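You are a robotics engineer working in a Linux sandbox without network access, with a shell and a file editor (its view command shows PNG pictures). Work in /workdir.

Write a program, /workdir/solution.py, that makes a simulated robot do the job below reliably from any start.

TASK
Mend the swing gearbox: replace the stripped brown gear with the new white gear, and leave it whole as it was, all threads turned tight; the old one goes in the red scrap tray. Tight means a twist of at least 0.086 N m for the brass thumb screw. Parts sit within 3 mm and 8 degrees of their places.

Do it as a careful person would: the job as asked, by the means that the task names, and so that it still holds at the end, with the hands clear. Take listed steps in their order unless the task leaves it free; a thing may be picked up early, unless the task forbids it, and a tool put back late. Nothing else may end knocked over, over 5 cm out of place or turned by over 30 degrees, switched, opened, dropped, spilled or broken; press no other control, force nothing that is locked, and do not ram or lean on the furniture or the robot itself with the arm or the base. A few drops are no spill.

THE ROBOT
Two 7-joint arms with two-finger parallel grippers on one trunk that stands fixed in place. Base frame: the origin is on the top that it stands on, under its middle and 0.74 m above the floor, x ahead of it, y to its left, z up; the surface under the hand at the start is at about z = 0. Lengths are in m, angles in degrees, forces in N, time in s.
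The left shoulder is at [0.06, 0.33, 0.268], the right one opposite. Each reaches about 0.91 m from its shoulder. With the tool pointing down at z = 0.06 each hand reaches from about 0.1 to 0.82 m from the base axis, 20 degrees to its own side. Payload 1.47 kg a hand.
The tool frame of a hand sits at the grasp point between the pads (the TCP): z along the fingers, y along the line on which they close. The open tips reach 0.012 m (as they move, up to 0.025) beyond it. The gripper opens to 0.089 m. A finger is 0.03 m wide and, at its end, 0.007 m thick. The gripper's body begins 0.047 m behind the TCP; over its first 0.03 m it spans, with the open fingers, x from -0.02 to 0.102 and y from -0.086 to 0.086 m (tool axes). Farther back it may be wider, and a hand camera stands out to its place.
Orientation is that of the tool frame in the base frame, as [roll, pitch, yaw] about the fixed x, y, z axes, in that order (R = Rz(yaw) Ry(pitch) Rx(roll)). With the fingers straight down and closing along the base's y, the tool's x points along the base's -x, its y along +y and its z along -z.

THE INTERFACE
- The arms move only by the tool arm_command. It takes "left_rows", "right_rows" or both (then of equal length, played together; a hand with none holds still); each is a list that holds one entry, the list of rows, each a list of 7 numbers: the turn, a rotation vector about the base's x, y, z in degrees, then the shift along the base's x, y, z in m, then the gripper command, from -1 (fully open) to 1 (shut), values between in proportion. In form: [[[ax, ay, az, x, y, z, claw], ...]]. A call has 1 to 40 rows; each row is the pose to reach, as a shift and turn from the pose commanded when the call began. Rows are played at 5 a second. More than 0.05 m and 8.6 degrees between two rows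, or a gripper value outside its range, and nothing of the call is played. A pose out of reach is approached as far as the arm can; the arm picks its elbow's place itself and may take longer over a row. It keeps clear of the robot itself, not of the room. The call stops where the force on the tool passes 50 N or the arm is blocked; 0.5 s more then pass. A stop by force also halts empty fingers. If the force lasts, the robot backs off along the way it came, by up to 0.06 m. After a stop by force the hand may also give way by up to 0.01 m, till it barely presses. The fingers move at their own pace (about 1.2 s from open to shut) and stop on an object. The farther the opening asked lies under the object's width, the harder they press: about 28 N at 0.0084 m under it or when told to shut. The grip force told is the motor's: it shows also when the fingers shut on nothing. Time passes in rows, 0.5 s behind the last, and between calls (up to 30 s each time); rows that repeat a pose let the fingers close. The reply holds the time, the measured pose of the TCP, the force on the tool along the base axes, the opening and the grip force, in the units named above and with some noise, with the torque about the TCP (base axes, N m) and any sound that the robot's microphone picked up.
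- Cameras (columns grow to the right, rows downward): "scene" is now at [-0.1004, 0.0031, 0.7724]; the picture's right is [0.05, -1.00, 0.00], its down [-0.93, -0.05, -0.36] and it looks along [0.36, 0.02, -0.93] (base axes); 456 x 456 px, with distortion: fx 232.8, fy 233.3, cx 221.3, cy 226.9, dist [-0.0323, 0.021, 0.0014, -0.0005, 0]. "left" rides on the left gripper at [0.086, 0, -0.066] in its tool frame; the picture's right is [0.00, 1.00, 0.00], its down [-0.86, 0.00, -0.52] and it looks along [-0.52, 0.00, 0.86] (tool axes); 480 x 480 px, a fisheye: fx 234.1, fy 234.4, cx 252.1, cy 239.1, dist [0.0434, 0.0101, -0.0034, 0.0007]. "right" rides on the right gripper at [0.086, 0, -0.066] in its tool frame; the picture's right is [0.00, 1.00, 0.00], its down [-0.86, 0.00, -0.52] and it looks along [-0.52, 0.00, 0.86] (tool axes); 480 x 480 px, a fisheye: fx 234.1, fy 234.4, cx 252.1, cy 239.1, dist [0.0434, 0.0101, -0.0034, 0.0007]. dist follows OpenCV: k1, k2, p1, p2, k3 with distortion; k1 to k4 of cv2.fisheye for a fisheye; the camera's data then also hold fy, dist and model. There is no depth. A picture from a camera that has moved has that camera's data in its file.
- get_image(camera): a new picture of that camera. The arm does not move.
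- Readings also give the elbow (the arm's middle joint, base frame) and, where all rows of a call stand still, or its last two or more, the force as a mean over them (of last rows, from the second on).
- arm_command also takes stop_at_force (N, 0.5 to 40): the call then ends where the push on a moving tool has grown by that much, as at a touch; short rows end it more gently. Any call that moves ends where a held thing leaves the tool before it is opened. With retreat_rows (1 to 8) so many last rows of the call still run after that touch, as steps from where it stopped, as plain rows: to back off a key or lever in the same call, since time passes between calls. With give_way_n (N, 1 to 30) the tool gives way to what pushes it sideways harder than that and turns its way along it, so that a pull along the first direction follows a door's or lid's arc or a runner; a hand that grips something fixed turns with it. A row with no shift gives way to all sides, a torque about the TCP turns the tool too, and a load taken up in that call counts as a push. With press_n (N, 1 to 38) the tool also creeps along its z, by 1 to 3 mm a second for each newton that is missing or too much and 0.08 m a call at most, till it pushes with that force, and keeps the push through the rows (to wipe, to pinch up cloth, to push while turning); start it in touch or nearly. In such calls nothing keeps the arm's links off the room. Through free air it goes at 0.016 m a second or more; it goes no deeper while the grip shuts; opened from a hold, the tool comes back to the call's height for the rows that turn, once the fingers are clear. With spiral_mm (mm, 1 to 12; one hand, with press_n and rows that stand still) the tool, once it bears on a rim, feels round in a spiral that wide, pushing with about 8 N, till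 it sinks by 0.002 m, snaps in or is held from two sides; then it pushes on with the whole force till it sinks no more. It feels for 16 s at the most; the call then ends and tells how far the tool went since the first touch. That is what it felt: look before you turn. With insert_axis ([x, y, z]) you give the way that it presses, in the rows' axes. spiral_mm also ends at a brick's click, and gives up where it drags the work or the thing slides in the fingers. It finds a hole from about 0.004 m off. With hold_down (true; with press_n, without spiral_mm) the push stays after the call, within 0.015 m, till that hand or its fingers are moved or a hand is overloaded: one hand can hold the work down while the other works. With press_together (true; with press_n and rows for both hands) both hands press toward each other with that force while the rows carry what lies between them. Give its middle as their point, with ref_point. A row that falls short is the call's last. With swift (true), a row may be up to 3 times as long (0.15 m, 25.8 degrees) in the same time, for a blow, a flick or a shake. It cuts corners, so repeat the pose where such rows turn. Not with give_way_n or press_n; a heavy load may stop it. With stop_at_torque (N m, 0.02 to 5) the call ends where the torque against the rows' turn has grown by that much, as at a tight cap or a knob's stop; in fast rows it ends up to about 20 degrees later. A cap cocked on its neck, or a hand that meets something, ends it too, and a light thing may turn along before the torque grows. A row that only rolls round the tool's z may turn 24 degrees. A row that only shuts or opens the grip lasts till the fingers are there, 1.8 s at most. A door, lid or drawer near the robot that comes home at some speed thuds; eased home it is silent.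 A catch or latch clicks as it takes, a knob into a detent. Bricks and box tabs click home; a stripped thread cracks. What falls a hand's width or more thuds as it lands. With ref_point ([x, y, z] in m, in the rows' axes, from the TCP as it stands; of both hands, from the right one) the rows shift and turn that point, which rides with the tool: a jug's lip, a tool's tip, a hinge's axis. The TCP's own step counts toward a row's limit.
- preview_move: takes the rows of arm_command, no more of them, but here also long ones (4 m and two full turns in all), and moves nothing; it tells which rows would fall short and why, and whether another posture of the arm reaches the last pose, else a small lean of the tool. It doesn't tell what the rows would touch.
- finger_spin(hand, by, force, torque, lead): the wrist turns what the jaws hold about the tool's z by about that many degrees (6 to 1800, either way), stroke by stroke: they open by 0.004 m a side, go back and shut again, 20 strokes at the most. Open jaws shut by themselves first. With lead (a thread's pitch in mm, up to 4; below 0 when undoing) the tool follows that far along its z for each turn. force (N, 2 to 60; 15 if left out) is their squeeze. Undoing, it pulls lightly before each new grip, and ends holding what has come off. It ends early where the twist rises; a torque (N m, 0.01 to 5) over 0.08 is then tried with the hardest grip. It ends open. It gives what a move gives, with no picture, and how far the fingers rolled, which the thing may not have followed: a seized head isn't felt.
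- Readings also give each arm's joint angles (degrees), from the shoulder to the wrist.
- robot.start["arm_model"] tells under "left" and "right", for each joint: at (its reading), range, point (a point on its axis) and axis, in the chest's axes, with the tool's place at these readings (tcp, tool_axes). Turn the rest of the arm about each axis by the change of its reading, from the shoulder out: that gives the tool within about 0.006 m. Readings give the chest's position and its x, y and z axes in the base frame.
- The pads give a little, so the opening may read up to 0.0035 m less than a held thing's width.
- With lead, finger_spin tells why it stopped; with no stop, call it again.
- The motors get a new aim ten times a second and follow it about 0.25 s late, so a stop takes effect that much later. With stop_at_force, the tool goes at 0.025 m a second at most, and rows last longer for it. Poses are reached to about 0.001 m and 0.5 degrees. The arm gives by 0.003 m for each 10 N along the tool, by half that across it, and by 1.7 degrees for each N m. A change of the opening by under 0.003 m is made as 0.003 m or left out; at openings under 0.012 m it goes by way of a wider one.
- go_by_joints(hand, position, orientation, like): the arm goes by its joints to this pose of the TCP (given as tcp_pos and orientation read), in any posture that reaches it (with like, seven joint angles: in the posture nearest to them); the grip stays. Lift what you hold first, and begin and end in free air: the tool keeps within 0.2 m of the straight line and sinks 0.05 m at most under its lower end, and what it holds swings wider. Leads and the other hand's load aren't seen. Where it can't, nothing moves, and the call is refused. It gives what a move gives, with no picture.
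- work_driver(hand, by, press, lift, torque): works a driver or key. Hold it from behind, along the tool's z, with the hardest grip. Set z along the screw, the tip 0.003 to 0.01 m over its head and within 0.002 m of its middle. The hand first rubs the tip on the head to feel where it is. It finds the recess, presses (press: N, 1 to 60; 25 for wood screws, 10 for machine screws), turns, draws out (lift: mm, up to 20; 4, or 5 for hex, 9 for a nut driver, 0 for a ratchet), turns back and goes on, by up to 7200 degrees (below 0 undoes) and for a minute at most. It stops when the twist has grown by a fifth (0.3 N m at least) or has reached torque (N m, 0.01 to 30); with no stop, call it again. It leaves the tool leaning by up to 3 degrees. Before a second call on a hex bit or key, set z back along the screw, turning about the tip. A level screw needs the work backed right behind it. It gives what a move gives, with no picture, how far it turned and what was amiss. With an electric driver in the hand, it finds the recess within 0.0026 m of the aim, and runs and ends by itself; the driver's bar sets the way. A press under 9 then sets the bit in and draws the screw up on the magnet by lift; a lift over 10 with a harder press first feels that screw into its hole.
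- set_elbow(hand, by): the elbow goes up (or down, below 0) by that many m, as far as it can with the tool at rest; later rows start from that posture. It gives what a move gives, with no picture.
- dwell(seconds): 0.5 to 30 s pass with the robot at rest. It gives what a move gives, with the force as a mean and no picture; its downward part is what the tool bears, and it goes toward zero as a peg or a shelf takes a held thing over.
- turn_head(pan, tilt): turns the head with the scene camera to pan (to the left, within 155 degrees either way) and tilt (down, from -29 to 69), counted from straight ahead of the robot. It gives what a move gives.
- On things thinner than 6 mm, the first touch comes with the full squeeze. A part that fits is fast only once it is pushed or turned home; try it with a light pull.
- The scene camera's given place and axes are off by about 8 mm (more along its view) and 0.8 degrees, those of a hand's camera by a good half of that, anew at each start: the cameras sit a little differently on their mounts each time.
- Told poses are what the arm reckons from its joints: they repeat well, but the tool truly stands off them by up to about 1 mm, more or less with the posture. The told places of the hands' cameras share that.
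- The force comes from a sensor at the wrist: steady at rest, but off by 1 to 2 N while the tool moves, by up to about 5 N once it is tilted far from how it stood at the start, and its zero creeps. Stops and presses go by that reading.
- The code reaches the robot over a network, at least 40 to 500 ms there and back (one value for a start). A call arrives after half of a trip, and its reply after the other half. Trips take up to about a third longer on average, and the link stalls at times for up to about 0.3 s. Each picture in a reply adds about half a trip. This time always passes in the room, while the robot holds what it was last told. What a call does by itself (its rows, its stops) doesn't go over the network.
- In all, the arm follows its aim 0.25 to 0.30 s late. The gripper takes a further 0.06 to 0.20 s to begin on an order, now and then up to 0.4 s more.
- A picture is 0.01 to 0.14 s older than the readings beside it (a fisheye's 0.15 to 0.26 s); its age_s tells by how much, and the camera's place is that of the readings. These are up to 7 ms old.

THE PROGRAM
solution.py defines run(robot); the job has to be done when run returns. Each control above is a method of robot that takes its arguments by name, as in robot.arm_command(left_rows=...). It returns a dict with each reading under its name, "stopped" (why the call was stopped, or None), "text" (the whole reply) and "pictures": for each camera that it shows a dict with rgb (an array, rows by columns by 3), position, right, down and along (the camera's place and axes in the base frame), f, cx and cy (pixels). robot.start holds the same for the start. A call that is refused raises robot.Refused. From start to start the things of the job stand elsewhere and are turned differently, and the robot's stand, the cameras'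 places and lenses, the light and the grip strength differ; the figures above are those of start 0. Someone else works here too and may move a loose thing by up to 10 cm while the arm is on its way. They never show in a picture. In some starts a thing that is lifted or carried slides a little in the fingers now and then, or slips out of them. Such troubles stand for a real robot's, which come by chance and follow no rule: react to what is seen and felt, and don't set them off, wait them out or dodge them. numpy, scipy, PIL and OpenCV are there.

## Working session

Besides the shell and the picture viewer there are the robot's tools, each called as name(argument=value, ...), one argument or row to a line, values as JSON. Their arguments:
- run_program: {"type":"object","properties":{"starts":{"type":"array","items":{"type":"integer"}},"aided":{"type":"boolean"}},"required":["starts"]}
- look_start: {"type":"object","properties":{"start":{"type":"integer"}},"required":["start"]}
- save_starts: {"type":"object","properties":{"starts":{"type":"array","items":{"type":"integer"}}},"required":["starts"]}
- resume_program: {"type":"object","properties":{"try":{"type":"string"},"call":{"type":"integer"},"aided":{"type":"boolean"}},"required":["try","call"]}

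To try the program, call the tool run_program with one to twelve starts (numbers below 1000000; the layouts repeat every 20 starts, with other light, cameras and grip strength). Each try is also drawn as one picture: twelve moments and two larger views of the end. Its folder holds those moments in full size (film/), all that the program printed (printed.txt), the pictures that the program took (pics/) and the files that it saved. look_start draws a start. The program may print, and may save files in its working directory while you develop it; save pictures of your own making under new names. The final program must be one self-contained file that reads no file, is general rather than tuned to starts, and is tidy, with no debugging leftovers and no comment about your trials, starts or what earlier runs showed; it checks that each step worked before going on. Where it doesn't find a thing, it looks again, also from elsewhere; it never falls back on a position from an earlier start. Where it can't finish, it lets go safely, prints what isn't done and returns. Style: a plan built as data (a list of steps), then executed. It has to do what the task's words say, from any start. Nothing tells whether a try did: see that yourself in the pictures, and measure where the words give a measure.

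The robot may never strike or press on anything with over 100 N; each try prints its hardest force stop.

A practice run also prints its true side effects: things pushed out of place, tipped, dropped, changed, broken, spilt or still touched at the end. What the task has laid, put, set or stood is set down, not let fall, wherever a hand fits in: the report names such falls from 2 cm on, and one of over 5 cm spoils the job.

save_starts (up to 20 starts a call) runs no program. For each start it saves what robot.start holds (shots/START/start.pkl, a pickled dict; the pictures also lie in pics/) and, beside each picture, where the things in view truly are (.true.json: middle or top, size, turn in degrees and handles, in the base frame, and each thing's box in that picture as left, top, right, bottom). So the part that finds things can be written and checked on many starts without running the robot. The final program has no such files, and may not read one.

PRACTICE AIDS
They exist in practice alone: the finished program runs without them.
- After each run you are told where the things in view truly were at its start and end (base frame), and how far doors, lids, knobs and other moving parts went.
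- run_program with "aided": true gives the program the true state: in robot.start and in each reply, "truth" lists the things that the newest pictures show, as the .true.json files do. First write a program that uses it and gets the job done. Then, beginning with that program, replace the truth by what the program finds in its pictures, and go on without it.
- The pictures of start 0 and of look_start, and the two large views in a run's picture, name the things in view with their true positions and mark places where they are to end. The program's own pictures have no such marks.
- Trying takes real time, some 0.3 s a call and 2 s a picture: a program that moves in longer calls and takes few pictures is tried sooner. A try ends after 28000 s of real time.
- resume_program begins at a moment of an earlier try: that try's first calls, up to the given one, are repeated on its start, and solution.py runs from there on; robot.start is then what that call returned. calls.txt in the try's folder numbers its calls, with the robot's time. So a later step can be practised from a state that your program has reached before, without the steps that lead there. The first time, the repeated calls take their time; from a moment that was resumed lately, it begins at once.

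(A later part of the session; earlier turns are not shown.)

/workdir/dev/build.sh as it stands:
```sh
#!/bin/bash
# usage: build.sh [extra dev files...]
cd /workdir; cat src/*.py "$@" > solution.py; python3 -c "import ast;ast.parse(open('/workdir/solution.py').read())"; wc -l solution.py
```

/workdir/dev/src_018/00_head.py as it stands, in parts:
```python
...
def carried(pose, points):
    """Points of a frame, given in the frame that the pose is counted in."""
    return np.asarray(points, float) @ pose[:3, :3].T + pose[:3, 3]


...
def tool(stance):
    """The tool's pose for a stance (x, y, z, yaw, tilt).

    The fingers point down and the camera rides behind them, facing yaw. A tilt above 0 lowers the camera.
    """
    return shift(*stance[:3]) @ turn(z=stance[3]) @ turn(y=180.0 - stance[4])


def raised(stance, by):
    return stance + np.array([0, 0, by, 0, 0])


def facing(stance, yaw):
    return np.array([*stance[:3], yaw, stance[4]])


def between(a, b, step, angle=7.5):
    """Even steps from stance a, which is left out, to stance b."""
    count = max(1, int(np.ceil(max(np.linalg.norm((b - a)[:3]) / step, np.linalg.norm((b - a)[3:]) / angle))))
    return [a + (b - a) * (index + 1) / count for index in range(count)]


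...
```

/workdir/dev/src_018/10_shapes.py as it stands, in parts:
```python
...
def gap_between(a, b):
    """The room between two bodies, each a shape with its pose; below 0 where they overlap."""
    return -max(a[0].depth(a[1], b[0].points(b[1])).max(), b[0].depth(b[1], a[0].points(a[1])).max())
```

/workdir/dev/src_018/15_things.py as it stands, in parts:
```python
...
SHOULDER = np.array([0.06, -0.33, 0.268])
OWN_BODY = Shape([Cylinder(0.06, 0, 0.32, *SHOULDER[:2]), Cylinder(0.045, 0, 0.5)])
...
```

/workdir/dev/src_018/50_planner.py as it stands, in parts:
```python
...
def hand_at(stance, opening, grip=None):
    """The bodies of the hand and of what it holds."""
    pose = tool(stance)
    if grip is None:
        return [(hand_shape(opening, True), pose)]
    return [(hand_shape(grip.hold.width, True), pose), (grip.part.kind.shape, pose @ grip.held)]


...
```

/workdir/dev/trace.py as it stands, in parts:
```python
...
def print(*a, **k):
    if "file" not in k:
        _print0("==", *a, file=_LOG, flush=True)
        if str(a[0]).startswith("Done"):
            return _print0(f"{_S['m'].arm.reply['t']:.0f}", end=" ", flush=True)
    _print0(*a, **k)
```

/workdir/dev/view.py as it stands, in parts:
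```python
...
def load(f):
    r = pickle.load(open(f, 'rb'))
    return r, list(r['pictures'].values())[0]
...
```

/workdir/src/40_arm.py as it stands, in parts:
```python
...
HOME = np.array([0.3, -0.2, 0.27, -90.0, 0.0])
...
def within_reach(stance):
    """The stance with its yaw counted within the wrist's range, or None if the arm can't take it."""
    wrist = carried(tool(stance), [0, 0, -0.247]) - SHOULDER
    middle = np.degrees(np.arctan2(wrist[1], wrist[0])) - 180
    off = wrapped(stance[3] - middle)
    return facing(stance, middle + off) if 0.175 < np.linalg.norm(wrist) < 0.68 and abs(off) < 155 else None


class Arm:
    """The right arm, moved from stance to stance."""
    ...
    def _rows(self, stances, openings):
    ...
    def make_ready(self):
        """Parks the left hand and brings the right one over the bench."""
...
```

```bash
cd /workdir; awk '/\[119\]/{f=1} f{print} /\[200\]/{exit}' runs/018_start27/trace.txt | grep -v "look$" | cut -c1-200; echo ......; awk '/\[300\]/{f=1} f{print}' runs/018_start27/trace.txt | grep -v "look$" | cut -c1-200
```

```text
  find_fallen (3.8s) ('near screw', 3, 'merit 1.66 at [144.1, -117.9, 8.7] lean 90 az -166 ERR [1.1, 0.1, -0.3] true yaw 104.0 tilt 90')
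  choose_grip (2.6s) ('near screw', [136.3, -119.7, 28.5], [13.6, 0.0], 0.018, 'handy')
   [121] t225.7 arm_command n20  p[138.0, -119.1, 78.7] o[-179.9, 0.1, 149.0] F[0.3, 0.1, -0.2] Tz0.01 w0.0281 
   [122] t227.6 arm_command n6  p[136.1, -120.6, 78.7] o[-180.0, 0.1, -166.6] F[0.1, -0.1, 0.0] Tz0.01 w0.0281 
   [123] t228.4 arm_command n1  p[137.1, -119.1, 78.9] o[-180.0, 0.1, -166.6] F[0.1, 0.0, -0.1] Tz0.0 w0.0281 
  find near screw fallen merit 2.08 at [158.1, -114.6, 8.7] lean 90 heading -166.4 ERR [1.5, 0.1, -0.3] true yaw 104.0 tilt 90
  choose_grip (2.4s) ('near screw', [136.7, -119.8, 28.5], [13.6, 0.0], 0.018, 'handy')
   [126] t232.5 arm_command n1  p[137.0, -119.1, 78.9] o[-180.0, 0.1, -166.6] F[0.1, 0.0, -0.1] Tz0.0 w0.0281 
   [127] t235.7 arm_command n13 {'stop_at_force': 4} p[136.6, -119.9, 28.5] o[180.0, 0.1, -166.1] F[0.1, -0.1, -0.2] Tz0.0 w0.0281 
   [128] t237.2 arm_command n2  p[136.5, -120.1, 28.4] o[180.0, 0.1, -166.1] F[0.1, -0.2, 0.0] Tz0.0 w0.0176 
  memorise (0.0s) ('near screw', [-22.2, 0.0, 19.7], 'seems', [0.0, -0.3], 0.6, 'ERR [2.0, 0.2, -0.1] true yaw 104.0 tilt 90')
  choose_place (0.1s) ('handy', ([172.1, 49.9, 29.1], [-45.2, -23.0]))
   [131] t239.9 arm_command n8  p[135.9, -120.4, 88.6] o[180.0, 0.1, -166.1] F[0.1, -0.1, -0.5] Tz-0.01 w0.0176 
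   [132] t242.4 arm_command n9  p[172.3, 50.0, 89.3] o[-180.0, -23.1, 134.5] F[0.1, 0.0, -0.7] Tz0.01 w0.0176 
   [133] t244.2 arm_command n6  p[172.4, 49.9, 43.7] o[180.0, -23.1, 134.6] F[0.2, 0.0, -0.5] Tz0.02 w0.0176 
  update (0.4s) ('near screw', [-22.2, 0.0, 19.7], 'lean', 67.0, 134.6, 'ERR [1.7, -0.8, -0.5] true yaw 49.0 tilt 66')
  choose_place (0.1s) ('handy', ([172.1, 49.9, 29.1], [-45.2, -23.0]))
   [136] t246.1 arm_command n2  p[172.3, 49.9, 35.0] o[-180.0, -23.1, 135.1] F[0.2, -0.2, -0.5] Tz0.01 w0.0176 
   [137] t247.8 arm_command n8 {'stop_at_force': 3} p[172.1, 49.7, 29.3] o[180.0, -23.0, 134.7] F[0.1, 0.0, 0.0] Tz0.0 w0.0176 stopped in row 5 (right hand): the force on the tool changed by as much a
   [138] t249.0 arm_command n9 {'stop_at_force': 3} p[172.1, 49.7, 29.3] o[180.0, -23.0, 134.7] F[0.1, 0.0, 0.2] Tz0.0 w0.0176 stopped in row 3 (right hand): the force on the tool changed by as much a
  sink (0.0s) (np.True_, [0.0, -0.2, 0.2])
   [139] t250.5 arm_command n2  p[172.1, 49.7, 29.2] o[180.0, -23.0, 134.7] F[0.2, -0.1, -0.1] Tz0.01 w0.0284 
   [140] t252.3 arm_command n6  p[171.8, 49.4, 78.7] o[180.0, -23.0, 134.7] F[0.3, 0.0, -0.2] Tz0.01 w0.0284 
  find near screw loose merit 1.77 at [178.8, 42.6, 8.7] lean 90 heading 133.9 ERR [1.1, -0.3, -0.3] true yaw 44.0 tilt 90
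   [143] t254.2 arm_command n3  p[171.9, 49.4, 130.3] o[180.0, -23.0, 134.7] F[0.1, 0.0, -0.1] Tz0.01 w0.0284 
   [144] t256.2 arm_command n7  p[179.1, -7.1, 129.8] o[-180.0, -0.1, 89.8] F[0.0, 0.0, -0.3] Tz0.0 w0.0504 
  find near screw loose merit 1.90 at [178.7, 43.3, 8.7] lean 90 heading 135.6 ERR [0.7, 0.1, -0.3] true yaw 44.0 tilt 90
   [147] t258.2 arm_command n3  p[168.5, 53.7, 129.9] o[-179.9, 0.2, 89.9] F[0.0, 0.4, -0.2] Tz0.01 w0.0504 
   [148] t259.5 arm_command n3  p[168.0, 53.3, 79.0] o[-179.9, 0.1, 90.0] F[0.3, 0.2, -0.1] Tz-0.01 w0.0504 
   [151] t263.0 arm_command n12  p[169.7, 52.9, 79.3] o[-180.0, 0.0, 180.0] F[0.2, 0.0, 0.0] Tz0.0 w0.0504 
   [154] t268.1 arm_command n20  p[168.7, 52.8, 78.4] o[-179.9, 0.0, 29.6] F[0.3, 0.1, 0.0] Tz0.0 w0.0504 
   [155] t269.5 arm_command n4  p[168.9, 52.8, 79.2] o[-179.8, 0.1, -0.6] F[0.0, -0.2, -0.1] Tz0.0 w0.0504 
  find_fallen (3.9s) ('near screw', 3, 'merit 1.77 at [169.3, 53.2, 8.7] lean 90 az 135 ERR [1.3, 0.2, -0.3] true yaw 44.0 tilt 90')
  choose_grip (2.6s) ('near screw', [163.7, 58.9, 28.5], [-45.4, 0.0], 0.018, 'handy')
   [158] t280.6 arm_command n18  p[163.0, 59.3, 77.9] o[179.7, -0.1, 134.5] F[0.2, 0.3, -0.3] Tz-0.01 w0.0284 
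   [159] t281.5 arm_command n1  p[163.3, 59.0, 77.9] o[179.7, -0.1, 134.5] F[0.3, 0.0, -0.2] Tz0.0 w0.0284 
  find near screw fallen merit 2.33 at [179.5, 42.9, 8.7] lean 90 heading 134.6 ERR [1.7, -0.1, -0.3] true yaw 44.0 tilt 90
  choose_grip (2.5s) ('near screw', [164.1, 58.6, 28.5], [-45.4, 0.0], 0.018, 'handy')
   [162] t285.5 arm_command n1  p[164.7, 58.8, 78.4] o[-179.9, -0.1, 134.6] F[0.2, 0.1, -0.1] Tz-0.01 w0.0284 
   [163] t288.8 arm_command n13 {'stop_at_force': 4} p[164.1, 58.2, 29.0] o[-179.8, 0.0, 134.6] F[0.2, 0.0, 0.2] Tz0.01 w0.0284 
   [164] t289.6 arm_command n1  p[164.1, 58.2, 28.9] o[-179.9, 0.0, 134.6] F[0.3, 0.0, 0.1] Tz0.01 w0.0284 
   [165] t290.5 arm_command n1  p[164.1, 59.3, 28.1] o[-179.9, 0.0, 134.6] F[0.2, 0.1, -0.1] Tz0.0 w0.0284 
   [166] t291.3 arm_command n1  p[164.2, 58.6, 28.6] o[-179.9, 0.0, 134.6] F[0.1, 0.1, -0.1] Tz0.0 w0.0284 
   [167] t293.0 arm_command n2  p[164.2, 58.6, 28.5] o[-179.9, 0.0, 134.6] F[0.1, 0.1, 0.0] Tz0.0 w0.0176 
  memorise (0.0s) ('near screw', [-21.9, 0.0, 19.8], 'seems', [-0.4, -0.1], -128.8, 'ERR [1.0, 0.2, -0.1] true yaw 45.0 tilt 90')
  choose_place (0.1s) ('handy', ([172.3, 49.7, 29.1], [-45.2, -23.0]))
   [170] t295.6 arm_command n8  p[164.4, 58.4, 89.7] o[-179.9, 0.0, 134.6] F[0.2, -0.1, -0.4] Tz0.0 w0.0176 
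   [171] t297.2 arm_command n4  p[172.1, 49.2, 88.8] o[179.9, -22.9, 134.7] F[-0.3, 0.1, -0.3] Tz-0.01 w0.0176 
   [172] t299.1 arm_command n6  p[172.3, 50.2, 44.4] o[179.8, -22.9, 134.8] F[0.3, 0.0, -0.3] Tz0.01 w0.0176 
  update (0.4s) ('near screw', [-21.9, 0.0, 19.8], 'lean', 67.2, 134.4, 'ERR [1.7, -0.4, -0.8] true yaw 49.0 tilt 67')
  choose_place (0.1s) ('handy', ([172.3, 49.7, 29.1], [-45.2, -23.0]))
   [175] t300.9 arm_command n2  p[172.7, 49.5, 35.1] o[179.9, -22.9, 134.7] F[0.3, 0.0, -0.3] Tz0.02 w0.0176 
   [176] t302.5 arm_command n7 {'stop_at_force': 3} p[171.7, 49.4, 29.3] o[179.9, -22.9, 134.8] F[0.6, -0.1, 0.4] Tz0.01 w0.0176 stopped in row 5 (right hand): the force on the tool changed by as much
   [177] t303.7 arm_command n9 {'stop_at_force': 3} p[171.7, 49.4, 29.3] o[-179.7, -23.2, 134.6] F[0.2, -0.1, 0.5] Tz0.01 w0.0176 stopped in row 3 (right hand): the force on the tool changed by as muc
  sink (0.0s) (np.True_, [-0.6, -0.3, 0.2])
   [178] t305.1 arm_command n2  p[171.7, 49.4, 29.3] o[-179.7, -23.2, 134.6] F[0.3, -0.1, 0.0] Tz0.01 w0.0284 
   [179] t307.0 arm_command n6  p[172.2, 49.4, 78.8] o[179.9, -22.8, 134.7] F[0.2, -0.3, 0.2] Tz-0.01 w0.0284 
  find near screw loose merit 1.88 at [178.1, 42.2, 8.7] lean 90 heading 135.2 ERR [0.2, 0.1, -0.3] true yaw 45.0 tilt 90
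   [182] t308.9 arm_command n3  p[171.6, 49.6, 131.1] o[179.8, -22.8, 134.7] F[0.4, 0.1, 0.2] Tz0.02 w0.0284 
   [183] t310.9 arm_command n7  p[178.4, -7.5, 130.1] o[-179.8, -0.3, 89.9] F[0.3, -0.1, 0.1] Tz-0.01 w0.0504 
  find near screw loose merit 1.84 at [177.9, 43.0, 8.7] lean 90 heading 136.0 ERR [-0.1, 0.7, -0.3] true yaw 45.0 tilt 90
   [186] t313.0 arm_command n3  p[167.4, 53.7, 129.7] o[-179.8, -0.2, 90.1] F[0.0, -0.1, 0.0] Tz0.0 w0.0504 
   [187] t314.2 arm_command n3  p[167.7, 52.5, 78.7] o[-179.9, 0.2, 89.6] F[0.1, -0.2, -0.1] Tz-0.01 w0.0504 
   [190] t317.7 arm_command n12  p[167.8, 52.6, 78.3] o[-180.0, -0.2, -180.0] F[0.2, 0.0, 0.0] Tz0.01 w0.0504 
   [193] t323.1 arm_command n20  p[167.9, 52.0, 79.2] o[180.0, 0.0, 29.7] F[0.3, 0.1, 0.1] Tz-0.01 w0.0504 
   [194] t324.5 arm_command n4  p[168.1, 52.7, 78.8] o[-179.9, 0.0, -0.5] F[0.2, 0.0, 0.0] Tz-0.01 w0.0504 
  find_fallen (4.2s) ('near screw', 3, 'merit 1.58 at [168.6, 52.8, 8.7] lean 90 az 138 ERR [0.6, 0.8, -0.3] true yaw 45.0 tilt 90')
  choose_grip (2.7s) ('near screw', [162.6, 58.2, 28.5], [-42.2, 0.0], 0.018, 'handy')
   [197] t336.2 arm_command n19  p[162.6, 57.5, 78.5] o[179.9, 0.0, 137.9] F[0.3, -0.1, 0.0] Tz-0.01 w0.0284 
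   [198] t337.1 arm_command n1  p[162.5, 57.7, 78.6] o[179.9, 0.0, 137.7] F[0.3, 0.0, 0.0] Tz-0.01 w0.0284 
  find near screw fallen merit 2.19 at [179.2, 42.7, 8.7] lean 90 heading 137.8 ERR [0.9, 0.1, -0.3] true yaw 45.0 tilt 90
  choose_grip (2.7s) ('near screw', [162.9, 57.5, 28.5], [-42.2, 0.0], 0.018, 'handy')
   [201] t341.4 arm_command n1  p[162.5, 57.7, 78.6] o[179.9, 0.0, 137.7] F[0.3, -0.1, -0.1] Tz-0.01 w0.0284 
   [202] t344.8 arm_command n13 {'stop_at_force': 4} p[163.0, 57.7, 28.5] o[179.9, 0.0, 137.7] F[0.3, -0.1, -0.1] Tz-0.01 w0.0284 
   [203] t346.4 arm_command n2  p[163.0, 57.6, 28.4] o[179.9, 0.0, 137.7] F[0.3, -0.1, 0.0] Tz-0.01 w0.0176 
  memorise (0.0s) ('near screw', [-22.0, -0.0, 19.7], 'seems', [0.1, -0.1], 27.1, 'ERR [1.4, -0.8, -0.1] true yaw 48.0 tilt 90')
  choose_place (0.1s) ('handy', ([172.2, 49.8, 29.1], [-45.2, -23.0]))
   [206] t349.1 arm_command n8  p[163.2, 57.5, 89.0] o[179.9, 0.0, 137.7] F[0.3, 0.1, -0.4] Tz-0.01 w0.0176 
   [207] t350.5 arm_command n4  p[171.7, 49.4, 89.1] o[-180.0, -22.8, 135.0] F[0.2, -0.3, -0.3] Tz0.0 w0.0176 
   [208] t352.4 arm_command n6  p[172.4, 49.7, 44.5] o[-179.9, -22.8, 134.9] F[0.2, -0.2, -0.2] Tz0.0 w0.0176 
  update (0.4s) ('near screw', [-22.0, -0.0, 19.7], 'lean', 67.3, 135.1, 'ERR [1.9, -0.1, -0.6] true yaw 50.0 tilt 67')
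  choose_place (0.1s) ('handy', ([172.2, 49.8, 29.1], [-45.2, -23.0]))
   [211] t354.2 arm_command n2  p[172.8, 49.7, 35.2] o[179.7, -23.2, 135.0] F[0.2, 0.0, 0.1] Tz0.0 w0.0176 
   [212] t355.9 arm_command n8 {'stop_at_force': 3} p[171.6, 49.7, 29.3] o[179.8, -23.2, 135.1] F[0.2, -0.1, 0.6] Tz0.0 w0.0176 stopped in row 5 (right hand): the force on the tool changed by as much 
   [213] t357.0 arm_command n9 {'stop_at_force': 3} p[171.9, 49.8, 29.2] o[-180.0, -22.9, 134.7] F[0.4, -0.1, 0.5] Tz-0.01 w0.0176 stopped in row 2 (right hand): the force on the tool changed by as mu
  sink (0.0s) (np.True_, [-0.3, 0.0, 0.1])
   [214] t358.8 arm_command n2  p[171.8, 49.8, 29.2] o[-180.0, -22.9, 134.7] F[0.2, -0.2, 0.2] Tz0.0 w0.0284 
   [215] t360.4 arm_command n5  p[172.6, 49.7, 79.4] o[179.9, -22.8, 134.7] F[0.0, -0.3, 0.3] Tz-0.02 w0.0284 
  find near screw loose merit 1.85 at [179.3, 42.8, 8.7] lean 90 heading 135.5 ERR [1.4, -0.4, -0.3] true yaw 45.0 tilt 90
   [218] t362.3 arm_command n3  p[171.6, 49.8, 129.9] o[-179.6, -23.1, 134.5] F[0.2, -0.1, 0.1] Tz0.0 w0.0284 
   [219] t364.3 arm_command n7  p[179.5, -7.3, 130.7] o[-179.7, -0.2, 89.6] F[0.5, -0.4, 0.2] Tz0.0 w0.0504 
  find near screw loose merit 1.88 at [178.2, 42.5, 8.7] lean 90 heading 134.4 ERR [0.4, -0.5, -0.3] true yaw 45.0 tilt 90
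   [222] t366.4 arm_command n3  p[168.6, 53.0, 129.3] o[179.9, 0.1, 89.7] F[0.7, -0.3, 0.7] Tz0.0 w0.0504 
   [223] t367.7 arm_command n3  p[168.2, 52.5, 78.8] o[179.9, -0.1, 89.8] F[0.3, 0.3, 0.1] Tz0.01 w0.0504 
   [226] t371.4 arm_command n13  p[167.9, 52.7, 78.9] o[179.9, 0.2, 179.7] F[0.0, -0.1, 0.1] Tz0.0 w0.0504 
   [229] t376.5 arm_command n20  p[168.4, 52.5, 78.6] o[-179.7, -0.1, 35.9] F[0.1, -0.2, 0.0] Tz-0.01 w0.0504 
   [230] t378.1 arm_command n5  p[168.7, 52.3, 78.4] o[180.0, 0.1, -0.3] F[0.1, -0.1, -0.1] Tz-0.01 w0.0504 
  find_fallen (4.1s) ('near screw', 3, 'merit 1.65 at [168.6, 53.2, 8.7] lean 90 az 134 ERR [0.6, 0.2, -0.3] true yaw 45.0 tilt 90')
  choose_grip (2.2s) ('near screw', [163.1, 58.9, 28.5], [-45.6, 0.0], 0.018, 'handy')
   [233] t389.1 arm_command n18  p[163.1, 58.8, 78.4] o[-179.9, -0.1, 134.5] F[0.0, -0.2, -0.1] Tz0.0 w0.0284 
   [234] t390.0 arm_command n1  p[163.2, 58.8, 78.4] o[-179.9, -0.1, 134.5] F[0.1, -0.1, -0.1] Tz0.0 w0.0284 
  find near screw fallen merit 2.20 at [179.2, 42.7, 8.7] lean 90 heading 134.4 ERR [1.4, -0.2, -0.3] true yaw 45.0 tilt 90
  choose_grip (2.0s) ('near screw', [163.8, 58.5, 28.5], [-45.6, 0.0], 0.018, 'handy')
   [237] t393.6 arm_command n1  p[163.2, 58.8, 78.4] o[-179.9, -0.1, 134.5] F[0.1, -0.1, -0.1] Tz0.0 w0.0284 
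   [238] t396.8 arm_command n13 {'stop_at_force': 4} p[163.9, 58.4, 29.1] o[-179.9, -0.1, 134.5] F[-0.1, -0.2, 0.0] Tz0.0 w0.0284 
   [239] t398.5 arm_command n2  p[163.8, 58.3, 29.1] o[-179.9, -0.1, 134.5] F[-0.2, -0.2, 0.0] Tz0.0 w0.0176 
  memorise (0.0s) ('near screw', [-21.9, 0.0, 20.4], 'seems', [0.1, -0.3], -173.6, 'ERR [1.7, -0.4, -0.1] true yaw 45.0 tilt 90')
  choose_place (0.1s) ('handy', ([172.5, 49.5, 29.1], [-45.2, -23.0]))
   [242] t401.2 arm_command n8  p[164.5, 58.6, 89.4] o[-179.9, -0.1, 134.5] F[0.0, 0.1, -0.5] Tz0.0 w0.0176 
   [243] t402.6 arm_command n4  p[171.8, 49.6, 89.3] o[179.9, -22.8, 134.7] F[0.2, 0.2, 0.1] Tz0.0 w0.0176 
   [244] t404.4 arm_command n6  p[172.9, 49.6, 43.5] o[179.8, -22.8, 134.7] F[0.0, 0.1, -0.3] Tz0.0 w0.0176 
  update (0.4s) ('near screw', [-21.9, 0.0, 20.4], 'lean', 67.3, 134.2, 'ERR [1.0, -0.0, -0.1] true yaw 49.0 tilt 67')
  choose_place (0.1s) ('handy', ([172.5, 49.5, 29.1], [-45.2, -23.0]))
   [247] t406.2 arm_command n2  p[173.0, 48.7, 35.0] o[-179.7, -23.0, 134.5] F[-0.2, -0.3, -0.4] Tz-0.02 w0.0176 
   [248] t407.9 arm_command n7 {'stop_at_force': 3} p[171.8, 50.1, 29.2] o[-179.7, -23.0, 134.5] F[-0.3, 0.0, 0.3] Tz0.0 w0.0176 stopped in row 5 (right hand): the force on the tool changed by as much
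   [249] t409.1 arm_command n9 {'stop_at_force': 3} p[171.9, 50.0, 29.2] o[179.5, -23.1, 134.8] F[-0.1, 0.2, 0.5] Tz-0.01 w0.0176 stopped in row 3 (right hand): the force on the tool changed by as muc
  sink (0.0s) (np.True_, [-0.6, 0.5, 0.1])
   [250] t410.5 arm_command n2  p[171.9, 49.9, 29.1] o[179.5, -23.1, 134.8] F[0.1, 0.2, 0.1] Tz0.01 w0.0276 
   [251] t412.2 arm_command n5  p[172.2, 49.1, 79.3] o[-179.9, -22.9, 135.0] F[0.0, 0.2, 0.4] Tz0.01 w0.0276 
  find near screw loose merit 1.86 at [179.4, 44.4, 8.7] lean 90 heading 132.8 ERR [-0.1, -0.3, -0.3] true yaw 43.0 tilt 90
   [254] t414.1 arm_command n3  p[172.0, 50.0, 129.6] o[-179.9, -22.9, 134.5] F[0.2, -0.3, -0.4] Tz-0.01 w0.0276 
   [255] t416.1 arm_command n7  p[180.0, -5.5, 130.2] o[-179.8, 0.0, 89.7] F[-0.2, 0.3, -0.1] Tz-0.01 w0.0496 
  find near screw loose merit 1.87 at [179.6, 45.2, 8.7] lean 90 heading 132.6 ERR [0.1, 0.5, -0.3] true yaw 43.0 tilt 90
   [258] t418.1 arm_command n3  p[170.2, 56.5, 130.2] o[-179.9, 0.1, 89.8] F[0.1, 0.3, -0.1] Tz-0.01 w0.0496 
   [259] t419.6 arm_command n3  p[170.5, 54.5, 78.9] o[179.7, 0.0, 89.9] F[-0.1, -0.2, 0.0] Tz-0.01 w0.0496 
   [262] t423.1 arm_command n12  p[169.4, 55.4, 78.4] o[-179.9, 0.0, -179.8] F[-0.3, 0.2, -0.2] Tz-0.01 w0.0496 
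   [265] t428.2 arm_command n20  p[170.3, 56.1, 78.6] o[-179.9, -0.1, 29.7] F[0.0, 0.2, -0.2] Tz0.0 w0.0496 
   [266] t429.7 arm_command n4  p[170.3, 56.0, 79.1] o[-179.9, -0.2, -0.6] F[-0.1, 0.3, -0.1] Tz-0.01 w0.0496 
  find_fallen (4.0s) ('near screw', 3, 'merit 1.68 at [170.6, 55.0, 8.7] lean 90 az 132 ERR [0.6, 0.0, -0.3] true yaw 43.0 tilt 90')
  choose_grip (2.7s) ('near screw', [165.3, 61.0, 28.5], [-48.2, 0.0], 0.018, 'handy')
   [269] t441.0 arm_command n18  p[165.2, 60.8, 78.6] o[-180.0, -0.1, 132.0] F[-0.1, 0.4, -0.1] Tz-0.01 w0.0276 
   [270] t441.9 arm_command n1  p[165.3, 60.7, 78.5] o[180.0, 0.0, 131.9] F[0.0, 0.4, -0.1] Tz0.0 w0.0276 
  find near screw fallen merit 2.27 at [179.8, 44.1, 8.7] lean 90 heading 131.8 ERR [0.5, -0.5, -0.3] true yaw 43.0 tilt 90
  choose_grip (2.8s) ('near screw', [165.2, 60.5, 28.5], [-48.2, 0.0], 0.018, 'handy')
   [273] t446.2 arm_command n1  p[165.3, 60.7, 78.6] o[180.0, 0.0, 131.9] F[-0.1, 0.4, -0.1] Tz-0.01 w0.0276 
   [274] t449.5 arm_command n13 {'stop_at_force': 4} p[165.4, 60.4, 28.5] o[180.0, 0.0, 131.5] F[0.1, 0.4, -0.2] Tz-0.01 w0.0276 
   [275] t451.1 arm_command n2  p[165.1, 60.6, 28.5] o[-180.0, 0.0, 131.4] F[0.0, 0.3, -0.1] Tz-0.01 w0.018 
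  memorise (0.0s) ('near screw', [-22.1, 0.0, 19.8], 'seems', [-0.7, -0.1], 16.7, 'ERR [0.8, -0.5, -0.2] true yaw 42.0 tilt 90')
  choose_place (0.1s) ('handy', ([172.2, 49.8, 29.1], [-45.2, -23.0]))
   [278] t453.8 arm_command n8  p[165.0, 61.0, 89.4] o[180.0, 0.0, 131.5] F[0.1, 0.1, -0.3] Tz-0.02 w0.018 
   [279] t455.4 arm_command n4  p[172.2, 50.1, 88.8] o[179.5, -23.0, 135.1] F[0.2, 0.5, -0.5] Tz0.02 w0.018 
   [280] t457.2 arm_command n6  p[172.1, 49.5, 43.3] o[-179.8, -22.8, 134.8] F[0.5, -0.5, -0.7] Tz0.01 w0.018 
  update (0.4s) ('near screw', [-22.1, 0.0, 19.8], 'lean', 67.2, 135.5, 'ERR [1.5, -0.3, -0.2] true yaw 56.0 tilt 67')
  choose_place (0.1s) ('handy', ([172.2, 49.8, 29.1], [-45.2, -23.0]))
   [283] t459.1 arm_command n2  p[172.3, 50.0, 34.9] o[-179.8, -22.9, 134.8] F[0.2, 0.1, -0.1] Tz0.01 w0.018 
   [284] t460.8 arm_command n8 {'stop_at_force': 3} p[171.7, 49.6, 29.2] o[179.9, -23.3, 134.9] F[0.1, 0.3, -0.1] Tz0.02 w0.018 stopped in row 5 (right hand): the force on the tool changed by as much 
   [285] t461.9 arm_command n9 {'stop_at_force': 3} p[171.8, 49.7, 29.2] o[-179.9, -23.1, 134.8] F[0.4, 0.0, 0.4] Tz0.01 w0.018 stopped in row 2 (right hand): the force on the tool changed by as much 
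  sink (0.0s) (np.True_, [-0.4, -0.1, 0.1])
   [286] t463.3 arm_command n2  p[171.7, 49.7, 29.1] o[-179.9, -23.0, 134.9] F[0.3, 0.1, -0.1] Tz0.01 w0.0284 
   [287] t465.2 arm_command n5  p[171.9, 49.6, 78.5] o[179.8, -22.8, 134.8] F[0.0, -0.3, -0.4] Tz-0.02 w0.0284 
  find near screw loose merit 1.83 at [180.7, 40.5, 1.6] lean 67 heading 135.8 ERR [0.5, -0.5, 0.1] true yaw 58.0 tilt 68
   [290] t467.1 arm_command n3  p[172.7, 50.0, 130.9] o[179.7, -22.8, 134.8] F[0.1, 0.3, 0.0] Tz0.0 w0.0284 
   [291] t469.1 arm_command n7  p[179.9, -10.3, 130.5] o[-179.9, 0.0, 89.8] F[0.0, 0.2, -0.1] Tz0.0 w0.0504 
  find near screw loose merit 1.89 at [180.3, 41.1, 1.6] lean 67 heading 134.8 ERR [0.3, 0.2, 0.1] true yaw 58.0 tilt 68
   [294] t471.3 arm_command n3  p[171.0, 51.1, 129.4] o[-179.9, 0.0, 89.9] F[0.0, 0.2, 0.0] Tz0.01 w0.0504 
   [295] t472.5 arm_command n3  p[172.3, 49.5, 76.1] o[-179.9, 0.1, 89.9] F[0.1, 0.5, 0.1] Tz0.0 w0.0504 
   [298] t476.1 arm_command n12  p[170.5, 51.0, 77.5] o[180.0, -0.1, 179.9] F[0.0, 0.3, -0.1] Tz0.0 w0.0504 
   [301] t481.2 arm_command n20  p[171.5, 50.4, 77.6] o[180.0, 0.2, 29.5] F[0.0, 0.2, -0.1] Tz-0.01 w0.0504 
   [302] t482.7 arm_command n4  p[171.7, 50.4, 77.5] o[180.0, 0.3, -0.4] F[0.0, 0.2, -0.1] Tz0.0 w0.0504 
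  find_fallen (3.8s) ('near screw', 3, 'merit 1.66 at [171.5, 49.6, 7.1] lean 67 az 136 ERR [0.5, -0.4, 0.1] true yaw 58.0 tilt 68')
  choose_grip (1.3s) ('near screw', [160.0, 60.8, 30.2], [-224.4, -45.0], 0.018, 'block')
   [305] t490.9 arm_command n9  p[171.1, 50.1, 290.6] o[-179.9, 0.3, -0.4] F[0.0, 0.3, 0.1] Tz-0.01 w0.0504 
   [306] t493.3 arm_command n9  p[159.6, 60.4, 290.5] o[-179.8, -45.1, -44.5] F[-0.5, 0.1, -0.2] Tz0.03 w0.0284 
   [307] t495.8 arm_command n9  p[160.3, 61.2, 104.7] o[179.6, -45.1, -44.3] F[-0.4, 0.1, -0.1] Tz0.02 w0.0284 
== The near screw: the arm fell short. Trying again.
   [308] t496.6 arm_command n5  p[160.5, 61.1, 103.8] o[179.7, -45.1, -44.3] F[-0.3, 0.2, -0.1] Tz0.0 w0.0284 
   [310] t498.8 arm_command n3  p[159.9, 60.3, 160.5] o[-179.8, -45.1, -44.5] F[-0.5, 0.2, -0.4] Tz0.0 w0.0284 
   [311] t501.9 arm_command n12  p[299.1, -200.5, 160.0] o[-180.0, 0.1, -44.3] F[0.0, 0.4, 0.5] Tz-0.02 w0.0504 
   [312] t506.1 arm_command n18  p[301.0, -199.7, 159.8] o[-180.0, 0.1, 89.8] F[0.1, 0.1, 0.1] Tz-0.01 w0.0504 
   [313] t508.5 arm_command n9  p[180.4, -8.6, 160.6] o[179.9, 0.0, 89.6] F[0.0, 0.3, 0.2] Tz-0.01 w0.0504 
   [314] t509.6 arm_command n2  p[180.5, -9.3, 129.1] o[-180.0, -0.1, 89.6] F[0.1, 0.1, -0.2] Tz-0.01 w0.0504 
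  find near screw fallen merit 2.19 at [181.7, 41.6, 1.6] lean 67 heading 135.6 ERR [1.5, 0.6, 0.1] true yaw 58.0 tilt 68
   [317] t511.6 arm_command n3  p[172.3, 50.6, 130.3] o[179.9, 0.1, 89.6] F[0.1, -0.1, 0.1] Tz-0.01 w0.0504 
   [318] t512.8 arm_command n3  p[172.8, 50.4, 77.2] o[179.9, 0.0, 90.1] F[0.2, 0.1, 0.2] Tz-0.01 w0.0504 
   [321] t516.4 arm_command n12  p[172.6, 50.7, 77.0] o[-179.9, -0.3, -180.0] F[0.0, 0.2, 0.1] Tz-0.01 w0.0504 
   [324] t521.5 arm_command n20  p[172.2, 50.7, 76.8] o[179.9, 0.0, 29.8] F[0.1, 0.3, 0.1] Tz0.0 w0.0504 
   [325] t523.0 arm_command n4  p[172.6, 50.8, 76.7] o[179.9, -0.1, -0.2] F[-0.2, 0.2, 0.2] Tz-0.01 w0.0504 
  find_fallen (4.1s) ('near screw', 3, 'merit 1.64 at [171.4, 49.9, 7.1] lean 67 az 131 ERR [0.4, -0.1, 0.1] true yaw 58.0 tilt 68')
  choose_grip (1.3s) ('near screw', [160.9, 62.1, 30.2], [-229.5, -45.0], 0.018, 'block')
   [328] t529.5 arm_command n1  p[172.5, 50.8, 81.0] o[179.9, -0.1, 0.0] F[0.0, 0.2, 0.0] Tz-0.02 w0.0504 
   [329] t532.0 arm_command n9  p[161.6, 61.1, 79.8] o[-179.6, -43.1, -48.2] F[-0.5, 0.3, -0.2] Tz0.01 w0.0284 
  find near screw fallen merit 1.98 at [180.6, 40.8, 1.6] lean 67 heading 130.5 ERR [1.2, 0.6, 0.1] true yaw 58.0 tilt 68
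  choose_grip (1.2s) ('near screw', [161.7, 62.8, 30.2], [-229.5, -45.0], 0.018, 'block')
   [332] t534.9 arm_command n1  p[161.7, 62.1, 79.7] o[180.0, -43.5, -47.9] F[-0.4, 0.3, -0.3] Tz0.01 w0.0284 
   [333] t539.6 arm_command n13 {'stop_at_force': 4} p[161.5, 61.8, 30.4] o[-179.7, -44.4, -49.1] F[-0.6, 0.4, -0.3] Tz0.01 w0.0284 
   [334] t540.5 arm_command n1  p[161.6, 61.8, 30.7] o[-179.7, -44.4, -49.1] F[-0.5, 0.3, -0.3] Tz0.01 w0.0284 
   [335] t541.4 arm_command n1  p[161.4, 63.1, 30.6] o[179.9, -44.8, -49.3] F[-0.6, 0.3, -0.3] Tz0.02 w0.0284 
   [336] t542.2 arm_command n1  p[161.3, 62.9, 30.7] o[179.9, -44.8, -49.3] F[-0.7, 0.3, -0.2] Tz0.03 w0.0284 
   [337] t543.1 arm_command n1  p[161.3, 62.9, 30.7] o[179.9, -44.8, -49.3] F[-0.7, 0.3, -0.2] Tz0.02 w0.0284 
   [338] t544.7 arm_command n2  p[161.9, 62.1, 30.0] o[179.9, -44.8, -49.3] F[-0.6, 0.2, -0.3] Tz0.02 w0.0176 
  memorise (0.0s) ('near screw', [0.0, 0.0, 40.2], 'seems', [-0.1, -0.4], 130.7, 'ERR [1.3, 0.5, 0.2] true yaw 57.0 tilt 68')
   [340] preview FAILS [[0.162, 0.063, 0.145, -229.493, -45.0], [0.3, -0.2, 0.145, -229.493, 0.0], [0.3, -0.2, 0.145, -90.211, 0.0], [0.318, -0.354, 0.145, -90.211, 0.0], [0.318, -0.354, 0.13, -90.211
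   [341] preview FAILS [[0.162, 0.063, 0.145, -229.493, -45.0], [0.3, -0.2, 0.145, -229.493, 0.0], [0.3, -0.2, 0.145, -180.211, 0.0], [0.268, -0.304, 0.145, -180.211, 0.0], [0.268, -0.304, 0.13, -180.
   [342] preview FAILS [[0.162, 0.063, 0.145, -229.493, -45.0], [0.3, -0.2, 0.145, -229.493, 0.0], [0.3, -0.2, 0.145, -180.211, 0.0], [0.268, -0.304, 0.145, -180.211, 0.0], [0.268, -0.304, 0.13, -180.
   [343] preview FAILS [[0.162, 0.063, 0.145, -229.493, -45.0], [0.3, -0.2, 0.145, -229.493, 0.0], [0.3, -0.2, 0.145, -90.211, 0.0], [0.36, -0.39, 0.145, -90.211, 0.0], [0.36, -0.39, 0.13, -90.211, 0.
   [344] preview FAILS [[0.162, 0.063, 0.145, -229.493, -45.0], [0.3, -0.2, 0.145, -229.493, 0.0], [0.3, -0.2, 0.145, -90.211, 0.0], [0.36, -0.25, 0.145, -90.211, 0.0], [0.36, -0.25, 0.13, -90.211, 0.
   [345] preview FAILS [[0.162, 0.063, 0.145, -229.493, -45.0], [0.3, -0.2, 0.145, -229.493, 0.0], [0.3, -0.2, 0.145, -90.211, 0.0], [0.2, -0.39, 0.145, -90.211, 0.0], [0.2, -0.39, 0.13, -90.211, 0.0]
   [346] preview FAILS [[0.162, 0.063, 0.145, -229.493, -45.0], [0.3, -0.2, 0.145, -229.493, 0.0], [0.3, -0.2, 0.145, -90.211, 0.0], [0.2, -0.25, 0.145, -90.211, 0.0], [0.2, -0.25, 0.13, -90.211, 0.0]
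   [347] preview FAILS [[0.162, 0.063, 0.145, -229.493, -45.0], [0.3, -0.2, 0.145, -229.493, 0.0], [0.3, -0.2, 0.145, -90.211, 0.0], [0.36, -0.53, 0.145, -90.211, 0.0], [0.36, -0.53, 0.13, -90.211, 0.
   [348] preview FAILS [[0.162, 0.063, 0.145, -229.493, -45.0], [0.3, -0.2, 0.145, -229.493, 0.0], [0.3, -0.2, 0.145, -90.211, 0.0], [0.2, -0.53, 0.145, -90.211, 0.0], [0.2, -0.53, 0.13, -90.211, 0.0]
   [349] preview FAILS [[0.162, 0.063, 0.145, -229.493, -45.0], [0.3, -0.2, 0.145, -229.493, 0.0], [0.3, -0.2, 0.145, -90.211, 0.0], [0.36, -0.11, 0.145, -90.211, 0.0], [0.36, -0.11, 0.13, -90.211, 0.
   [350] preview FAILS [[0.162, 0.063, 0.145, -229.493, -45.0], [0.3, -0.2, 0.145, -229.493, 0.0], [0.3, -0.2, 0.145, -90.211, 0.0], [0.2, -0.11, 0.145, -90.211, 0.0], [0.2, -0.11, 0.13, -90.211, 0.0]
   [351] preview FAILS [[0.162, 0.063, 0.325, -229.493, -45.0], [0.36, 0.03, 0.325, -90.211, 0.0], [0.36, 0.03, 0.13, -90.211, 0.0]]
   [352] preview FAILS [[0.162, 0.063, 0.16, -229.493, -45.0], [0.3, -0.2, 0.16, -229.493, 0.0], [0.3, -0.2, 0.16, -90.211, 0.0], [0.2, 0.03, 0.16, -90.211, 0.0], [0.2, 0.03, 0.13, -90.211, 0.0]]
   [353] preview FAILS [[0.162, 0.063, 0.13, -229.493, -45.0], [0.36, 0.17, 0.13, -90.211, 0.0], [0.36, 0.17, 0.13, -90.211, 0.0]]
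   [354] preview FAILS [[0.162, 0.063, 0.325, -229.493, -45.0], [0.2, 0.17, 0.325, -90.211, 0.0], [0.2, 0.17, 0.13, -90.211, 0.0]]
== Stopped: the screw block is nowhere to be seen.
== Not done: take the near screw out; take the far screw out; lift the cover off; put the brown gear in the scrap tray; fit the white gear; put the cover on; put the far screw in; start the far screw'
   [355] preview FAILS [[0.162, 0.063, 0.145, -229.493, -45.0], [0.3, -0.2, 0.145, -229.493, 0.0], [0.3, -0.2, 0.145, -90.211, 0.0], [0.318, -0.354, 0.145, -90.211, 0.0], [0.318, -0.354, 0.13, -90.211
   [356] preview FAILS [[0.162, 0.063, 0.145, -229.493, -45.0], [0.3, -0.2, 0.145, -229.493, 0.0], [0.3, -0.2, 0.145, -180.211, 0.0], [0.268, -0.304, 0.145, -180.211, 0.0], [0.268, -0.304, 0.13, -180.
   [357] preview FAILS [[0.162, 0.063, 0.145, -229.493, -45.0], [0.3, -0.2, 0.145, -229.493, 0.0], [0.3, -0.2, 0.145, -180.211, 0.0], [0.268, -0.304, 0.145, -180.211, 0.0], [0.268, -0.304, 0.13, -180.
   [358] preview FAILS [[0.162, 0.063, 0.145, -229.493, -45.0], [0.3, -0.2, 0.145, -229.493, 0.0], [0.3, -0.2, 0.145, -90.211, 0.0], [0.36, -0.39, 0.145, -90.211, 0.0], [0.36, -0.39, 0.13, -90.211, 0.
   [359] preview FAILS [[0.162, 0.063, 0.145, -229.493, -45.0], [0.3, -0.2, 0.145, -229.493, 0.0], [0.3, -0.2, 0.145, -90.211, 0.0], [0.36, -0.25, 0.145, -90.211, 0.0], [0.36, -0.25, 0.13, -90.211, 0.
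   [360] preview FAILS [[0.162, 0.063, 0.145, -229.493, -45.0], [0.3, -0.2, 0.145, -229.493, 0.0], [0.3, -0.2, 0.145, -90.211, 0.0], [0.2, -0.39, 0.145, -90.211, 0.0], [0.2, -0.39, 0.13, -90.211, 0.0]
   [361] preview FAILS [[0.162, 0.063, 0.145, -229.493, -45.0], [0.3, -0.2, 0.145, -229.493, 0.0], [0.3, -0.2, 0.145, -90.211, 0.0], [0.2, -0.25, 0.145, -90.211, 0.0], [0.2, -0.25, 0.13, -90.211, 0.0]
   [362] preview FAILS [[0.162, 0.063, 0.145, -229.493, -45.0], [0.3, -0.2, 0.145, -229.493, 0.0], [0.3, -0.2, 0.145, -90.211, 0.0], [0.36, -0.53, 0.145, -90.211, 0.0], [0.36, -0.53, 0.13, -90.211, 0.
   [363] preview FAILS [[0.162, 0.063, 0.145, -229.493, -45.0], [0.3, -0.2, 0.145, -229.493, 0.0], [0.3, -0.2, 0.145, -90.211, 0.0], [0.2, -0.53, 0.145, -90.211, 0.0], [0.2, -0.53, 0.13, -90.211, 0.0]
   [364] preview FAILS [[0.162, 0.063, 0.145, -229.493, -45.0], [0.3, -0.2, 0.145, -229.493, 0.0], [0.3, -0.2, 0.145, -90.211, 0.0], [0.36, -0.11, 0.145, -90.211, 0.0], [0.36, -0.11, 0.13, -90.211, 0.
   [365] preview FAILS [[0.162, 0.063, 0.145, -229.493, -45.0], [0.3, -0.2, 0.145, -229.493, 0.0], [0.3, -0.2, 0.145, -90.211, 0.0], [0.2, -0.11, 0.145, -90.211, 0.0], [0.2, -0.11, 0.13, -90.211, 0.0]
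   [366] preview FAILS [[0.162, 0.063, 0.325, -229.493, -45.0], [0.36, 0.03, 0.325, -90.211, 0.0], [0.36, 0.03, 0.13, -90.211, 0.0]]
   [367] preview FAILS [[0.162, 0.063, 0.16, -229.493, -45.0], [0.3, -0.2, 0.16, -229.493, 0.0], [0.3, -0.2, 0.16, -90.211, 0.0], [0.2, 0.03, 0.16, -90.211, 0.0], [0.2, 0.03, 0.13, -90.211, 0.0]]
   [368] preview FAILS [[0.162, 0.063, 0.13, -229.493, -45.0], [0.36, 0.17, 0.13, -90.211, 0.0], [0.36, 0.17, 0.13, -90.211, 0.0]]
   [369] preview FAILS [[0.162, 0.063, 0.325, -229.493, -45.0], [0.2, 0.17, 0.325, -90.211, 0.0], [0.2, 0.17, 0.13, -90.211, 0.0]]
   [370] t566.1 arm_command n8 {'stop_at_force': 3} p[161.8, 62.3, 30.0] o[179.9, -44.8, -49.3] F[-0.9, 0.3, -0.2] Tz0.04 w0.0176 stopped in row 2 (right hand): the force on the tool changed by as muc
   [371] t567.2 arm_command n20 {'stop_at_force': 3} p[161.9, 62.2, 29.9] o[-179.9, -45.5, -49.5] F[-0.8, 0.0, 0.2] Tz0.03 w0.0176 stopped in row 3 (right hand): the force on the tool changed by as mu
   [372] t568.7 arm_command n2  p[161.9, 62.2, 29.8] o[-179.9, -45.5, -49.5] F[-0.5, 0.3, -0.4] Tz0.01 w0.0276 
   [373] t570.1 arm_command n17  p[161.8, 62.4, 74.4] o[179.9, -44.8, -49.8] F[-0.6, 0.2, -0.5] Tz0.02 w0.0276 
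......
```

```bash
cd /workdir; cat > dev/reachmap.py <<'E'

def run(robot):
    import pickle
    arm = Arm(robot); arm.make_ready()
    rng = np.random.default_rng(1); out = []
    pickle.dump(robot.start["arm_model"], open("model.pkl", "wb"))
    while len(out) < 1300:
        st = within_reach(np.array([rng.uniform(0.08, 0.45), rng.uniform(-0.58, 0.3), 0.03, rng.uniform(-180, 180), rng.choice([-58, -58, -45, -25, 0, 32, 32])]))
        if st is None or gap_between(hand_at(st, 0.028)[0], (OWN_BODY, np.eye(4))) < 0.005: continue
        corners = [facing(raised(HOME, -0.11), np.clip(st[3], -300, 0)), raised(st, 0.13), st]
        way = [s for a, b in zip([arm.aim, *corners], corners) for s in between(a, b, 0.3, 80)]
        r = robot.preview_move(right_rows=arm._rows(way, [0.028] * len(way)))
        out.append((st, len(way), r["text"]))
    pickle.dump(out, open("reach.pkl", "wb"))
    print(np.mean(["every row is in reach" in o[2] for o in out]))
E
dev/build.sh dev/reachmap.py
```

```text
1752 solution.py
```

run_program(
  starts=[0],
)

```text
start 0: the program ran to its end; ended at 77 s after 1302 calls; force stops 0; side effects: none; picture: runs/019_start0/film.png
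truly, at the start (base frame, m): white gear middle [0.213, -0.068, 0.013], turned -113.0 degrees; cream gearbox cover middle [0.323, -0.133, 0.081], turned -90.0 degrees; brass thumb screw middle [0.283, -0.12, 0.081], turned -90.0 degrees; brass thumb screw middle [0.363, -0.12, 0.081], turned -90.0 degrees; black swing knob middle [0.323, -0.12, 0.105], turned -90.0 degrees; red scrap tray top [0.303, 0.135, 0.004], turned -90.0 degrees; screw block middle [0.368, -0.355, 0.009], turned -90.0 degrees; red scrap tray middle [0.303, 0.135, 0.012], turned -90.0 degrees; leaflet middle [0.593, -0.018, 0.133], turned -95.0 degrees
truly, at the end (base frame, m): white gear middle [0.213, -0.068, 0.013], turned -113.0 degrees; cream gearbox cover middle [0.323, -0.133, 0.081], turned -90.0 degrees; brass thumb screw middle [0.283, -0.12, 0.081], turned -90.0 degrees; brass thumb screw middle [0.363, -0.12, 0.081], turned -90.0 degrees; black swing knob middle [0.323, -0.12, 0.105], turned -90.0 degrees; red scrap tray top [0.303, 0.135, 0.004], turned -90.0 degrees; screw block middle [0.368, -0.355, 0.009], turned -90.0 degrees; white socket module middle [0.273, 0.41, 0.015], turned -90.0 degrees; fan switchboard middle [0.333, 0.6, 0.023], turned -90.0 degrees; grey dimmer module middle [0.353, 0.42, 0.02], turned -90.0 degrees; cream fan regulator middle [0.273, 0.325, 0.02], turned -90.0 degrees; leaflet middle [0.593, -0.018, 0.133], turned -95.0 degrees; blue regulator knob middle [0.353, 0.355, 0.008], turned -55.0 degrees; black dimmer knob middle [0.353, 0.295, 0.008], turned -90.0 degrees; red scrap tray middle [0.303, 0.135, 0.012], turned -90.0 degrees
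0.8946153846153846
```

```bash
cd /workdir/dev; cat > r1.py <<'E'
from dv import *
import collections,re
out=pickle.load(open('/workdir/runs/019_start0/reach.pkl','rb'))
bad=[o for o in out if 'every row is in reach' not in o[2]]
print(len(bad)); 
for o in bad[:4]: print(o[0].round(2),o[1],o[2][:500]); print()
print(collections.Counter(re.sub(r'[-\d.]+','#',o[2])[:260] for o in bad).most_common(8))
import matplotlib; matplotlib.use('Agg'); import matplotlib.pyplot as P
f,ax=P.subplots(2,3,figsize=(18,12))
for st,n,t in out:
    ok='every row is in reach' in t
    w=carried(tool(st),[0,0,-0.247]); k={-58:0,-45:0,-25:1,0:1,32:2}[int(st[4])]
    ax[0,k].plot([w[1]],[w[0]],'g.' if ok else 'rx')
    if not ok: ax[0,k].plot([w[1],st[1]],[w[0],st[0]],'r-',lw=0.4)
    r=w-SHOULDER; mid=np.degrees(np.arctan2(r[1],r[0]))-180
    ax[1,k].plot([st[3]-mid],[np.linalg.norm(r)],'g.' if ok else 'rx')
for a in ax[0]: a.invert_xaxis(); a.set_aspect('equal'); a.plot([0,-.33],[0,.06],'ko')
P.tight_layout(); P.savefig('/workdir/v/reach.png',dpi=70)
E
python3 r1.py
```

```text
137
[ 1.40e-01  2.70e-01  3.00e-02  5.78e+00 -4.50e+01] 5 right hand would fall short: row 4, 5 (row 4: the arm would meet the robot's body; short by 0.023 m and 2.0 degrees; no clear posture reaches the last pose from here)

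[ 1.7000e-01 -3.5000e-01  3.0000e-02 -1.5365e+02  3.2000e+01] 3 right hand would fall short: row 3 (row 3: the arm would meet the robot's body; short by 0.114 m and 0.0 degrees; no clear posture reaches the last pose from here; it does with the tool turned by [23.0, 11.0, -16.0] degrees about the base axes)

[  0.11   0.27   0.03  14.4  -25.  ] 5 right hand would fall short: row 4, 5 (row 4: the arm would meet the other arm; short by 0.051 m and 4.0 degrees; no clear posture reaches the last pose from here)

[ 1.8000e-01 -3.3000e-01  3.0000e-02 -1.4482e+02  3.2000e+01] 3 right hand would fall short: row 3 (row 3: the arm would meet the robot's body; short by 0.064 m and 0.0 degrees; another posture of the arm reaches the last pose)

[('right hand would fall short: row #, # (row #: the arm would meet the other arm; short by # m and # degrees; no clear posture reaches the last pose from here; it does with the tool turned by [#, #, #] degrees about the base axes)', 20), ("right hand would fall short: row #, # (row #: the arm would meet the robot's body; short by # m and # degrees; no clear posture reaches the last pose from here; it does with the tool turned by [#, #, #] degrees about the base axes)", 18), ("right hand would fall short: row # (row #: the arm would meet the robot's body; short by # m and # degrees; no clear posture reaches the last pose from here; it does with the tool turned by [#, #, #] degrees about the base axes)", 16), ('right hand would fall short: row #, # (row #: the arm would meet the other arm; short by # m and # degrees; no clear posture reaches the last pose from here)', 13), ("right hand would fall short: row #, # (row #: the arm would meet the robot's body; short by # m and # degrees; no clear posture reaches the last pose from here)", 12), ('right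 hand would fall short: row #, #, # (row #: joint #, # at its end (# is at the shoulder); short by # m and # degrees; another posture of the arm reaches the last pose)', 10), ("right hand would fall short: row # (row #: the arm would meet the robot's body; short by # m and # degrees; another posture of the arm reaches the last pose)", 8), ("right hand would fall short: row #, # (row #: the arm would meet the robot's body; short by # m and # degrees; another posture of the arm reaches the last pose)", 7)]Traceback (most recent call last):
  File "/workdir/dev/r1.py", line 8, in <module>
    import matplotlib; matplotlib.use('Agg'); import matplotlib.pyplot as P
    ^^^^^^^^^^^^^^^^^
ModuleNotFoundError: No module named 'matplotlib'
```

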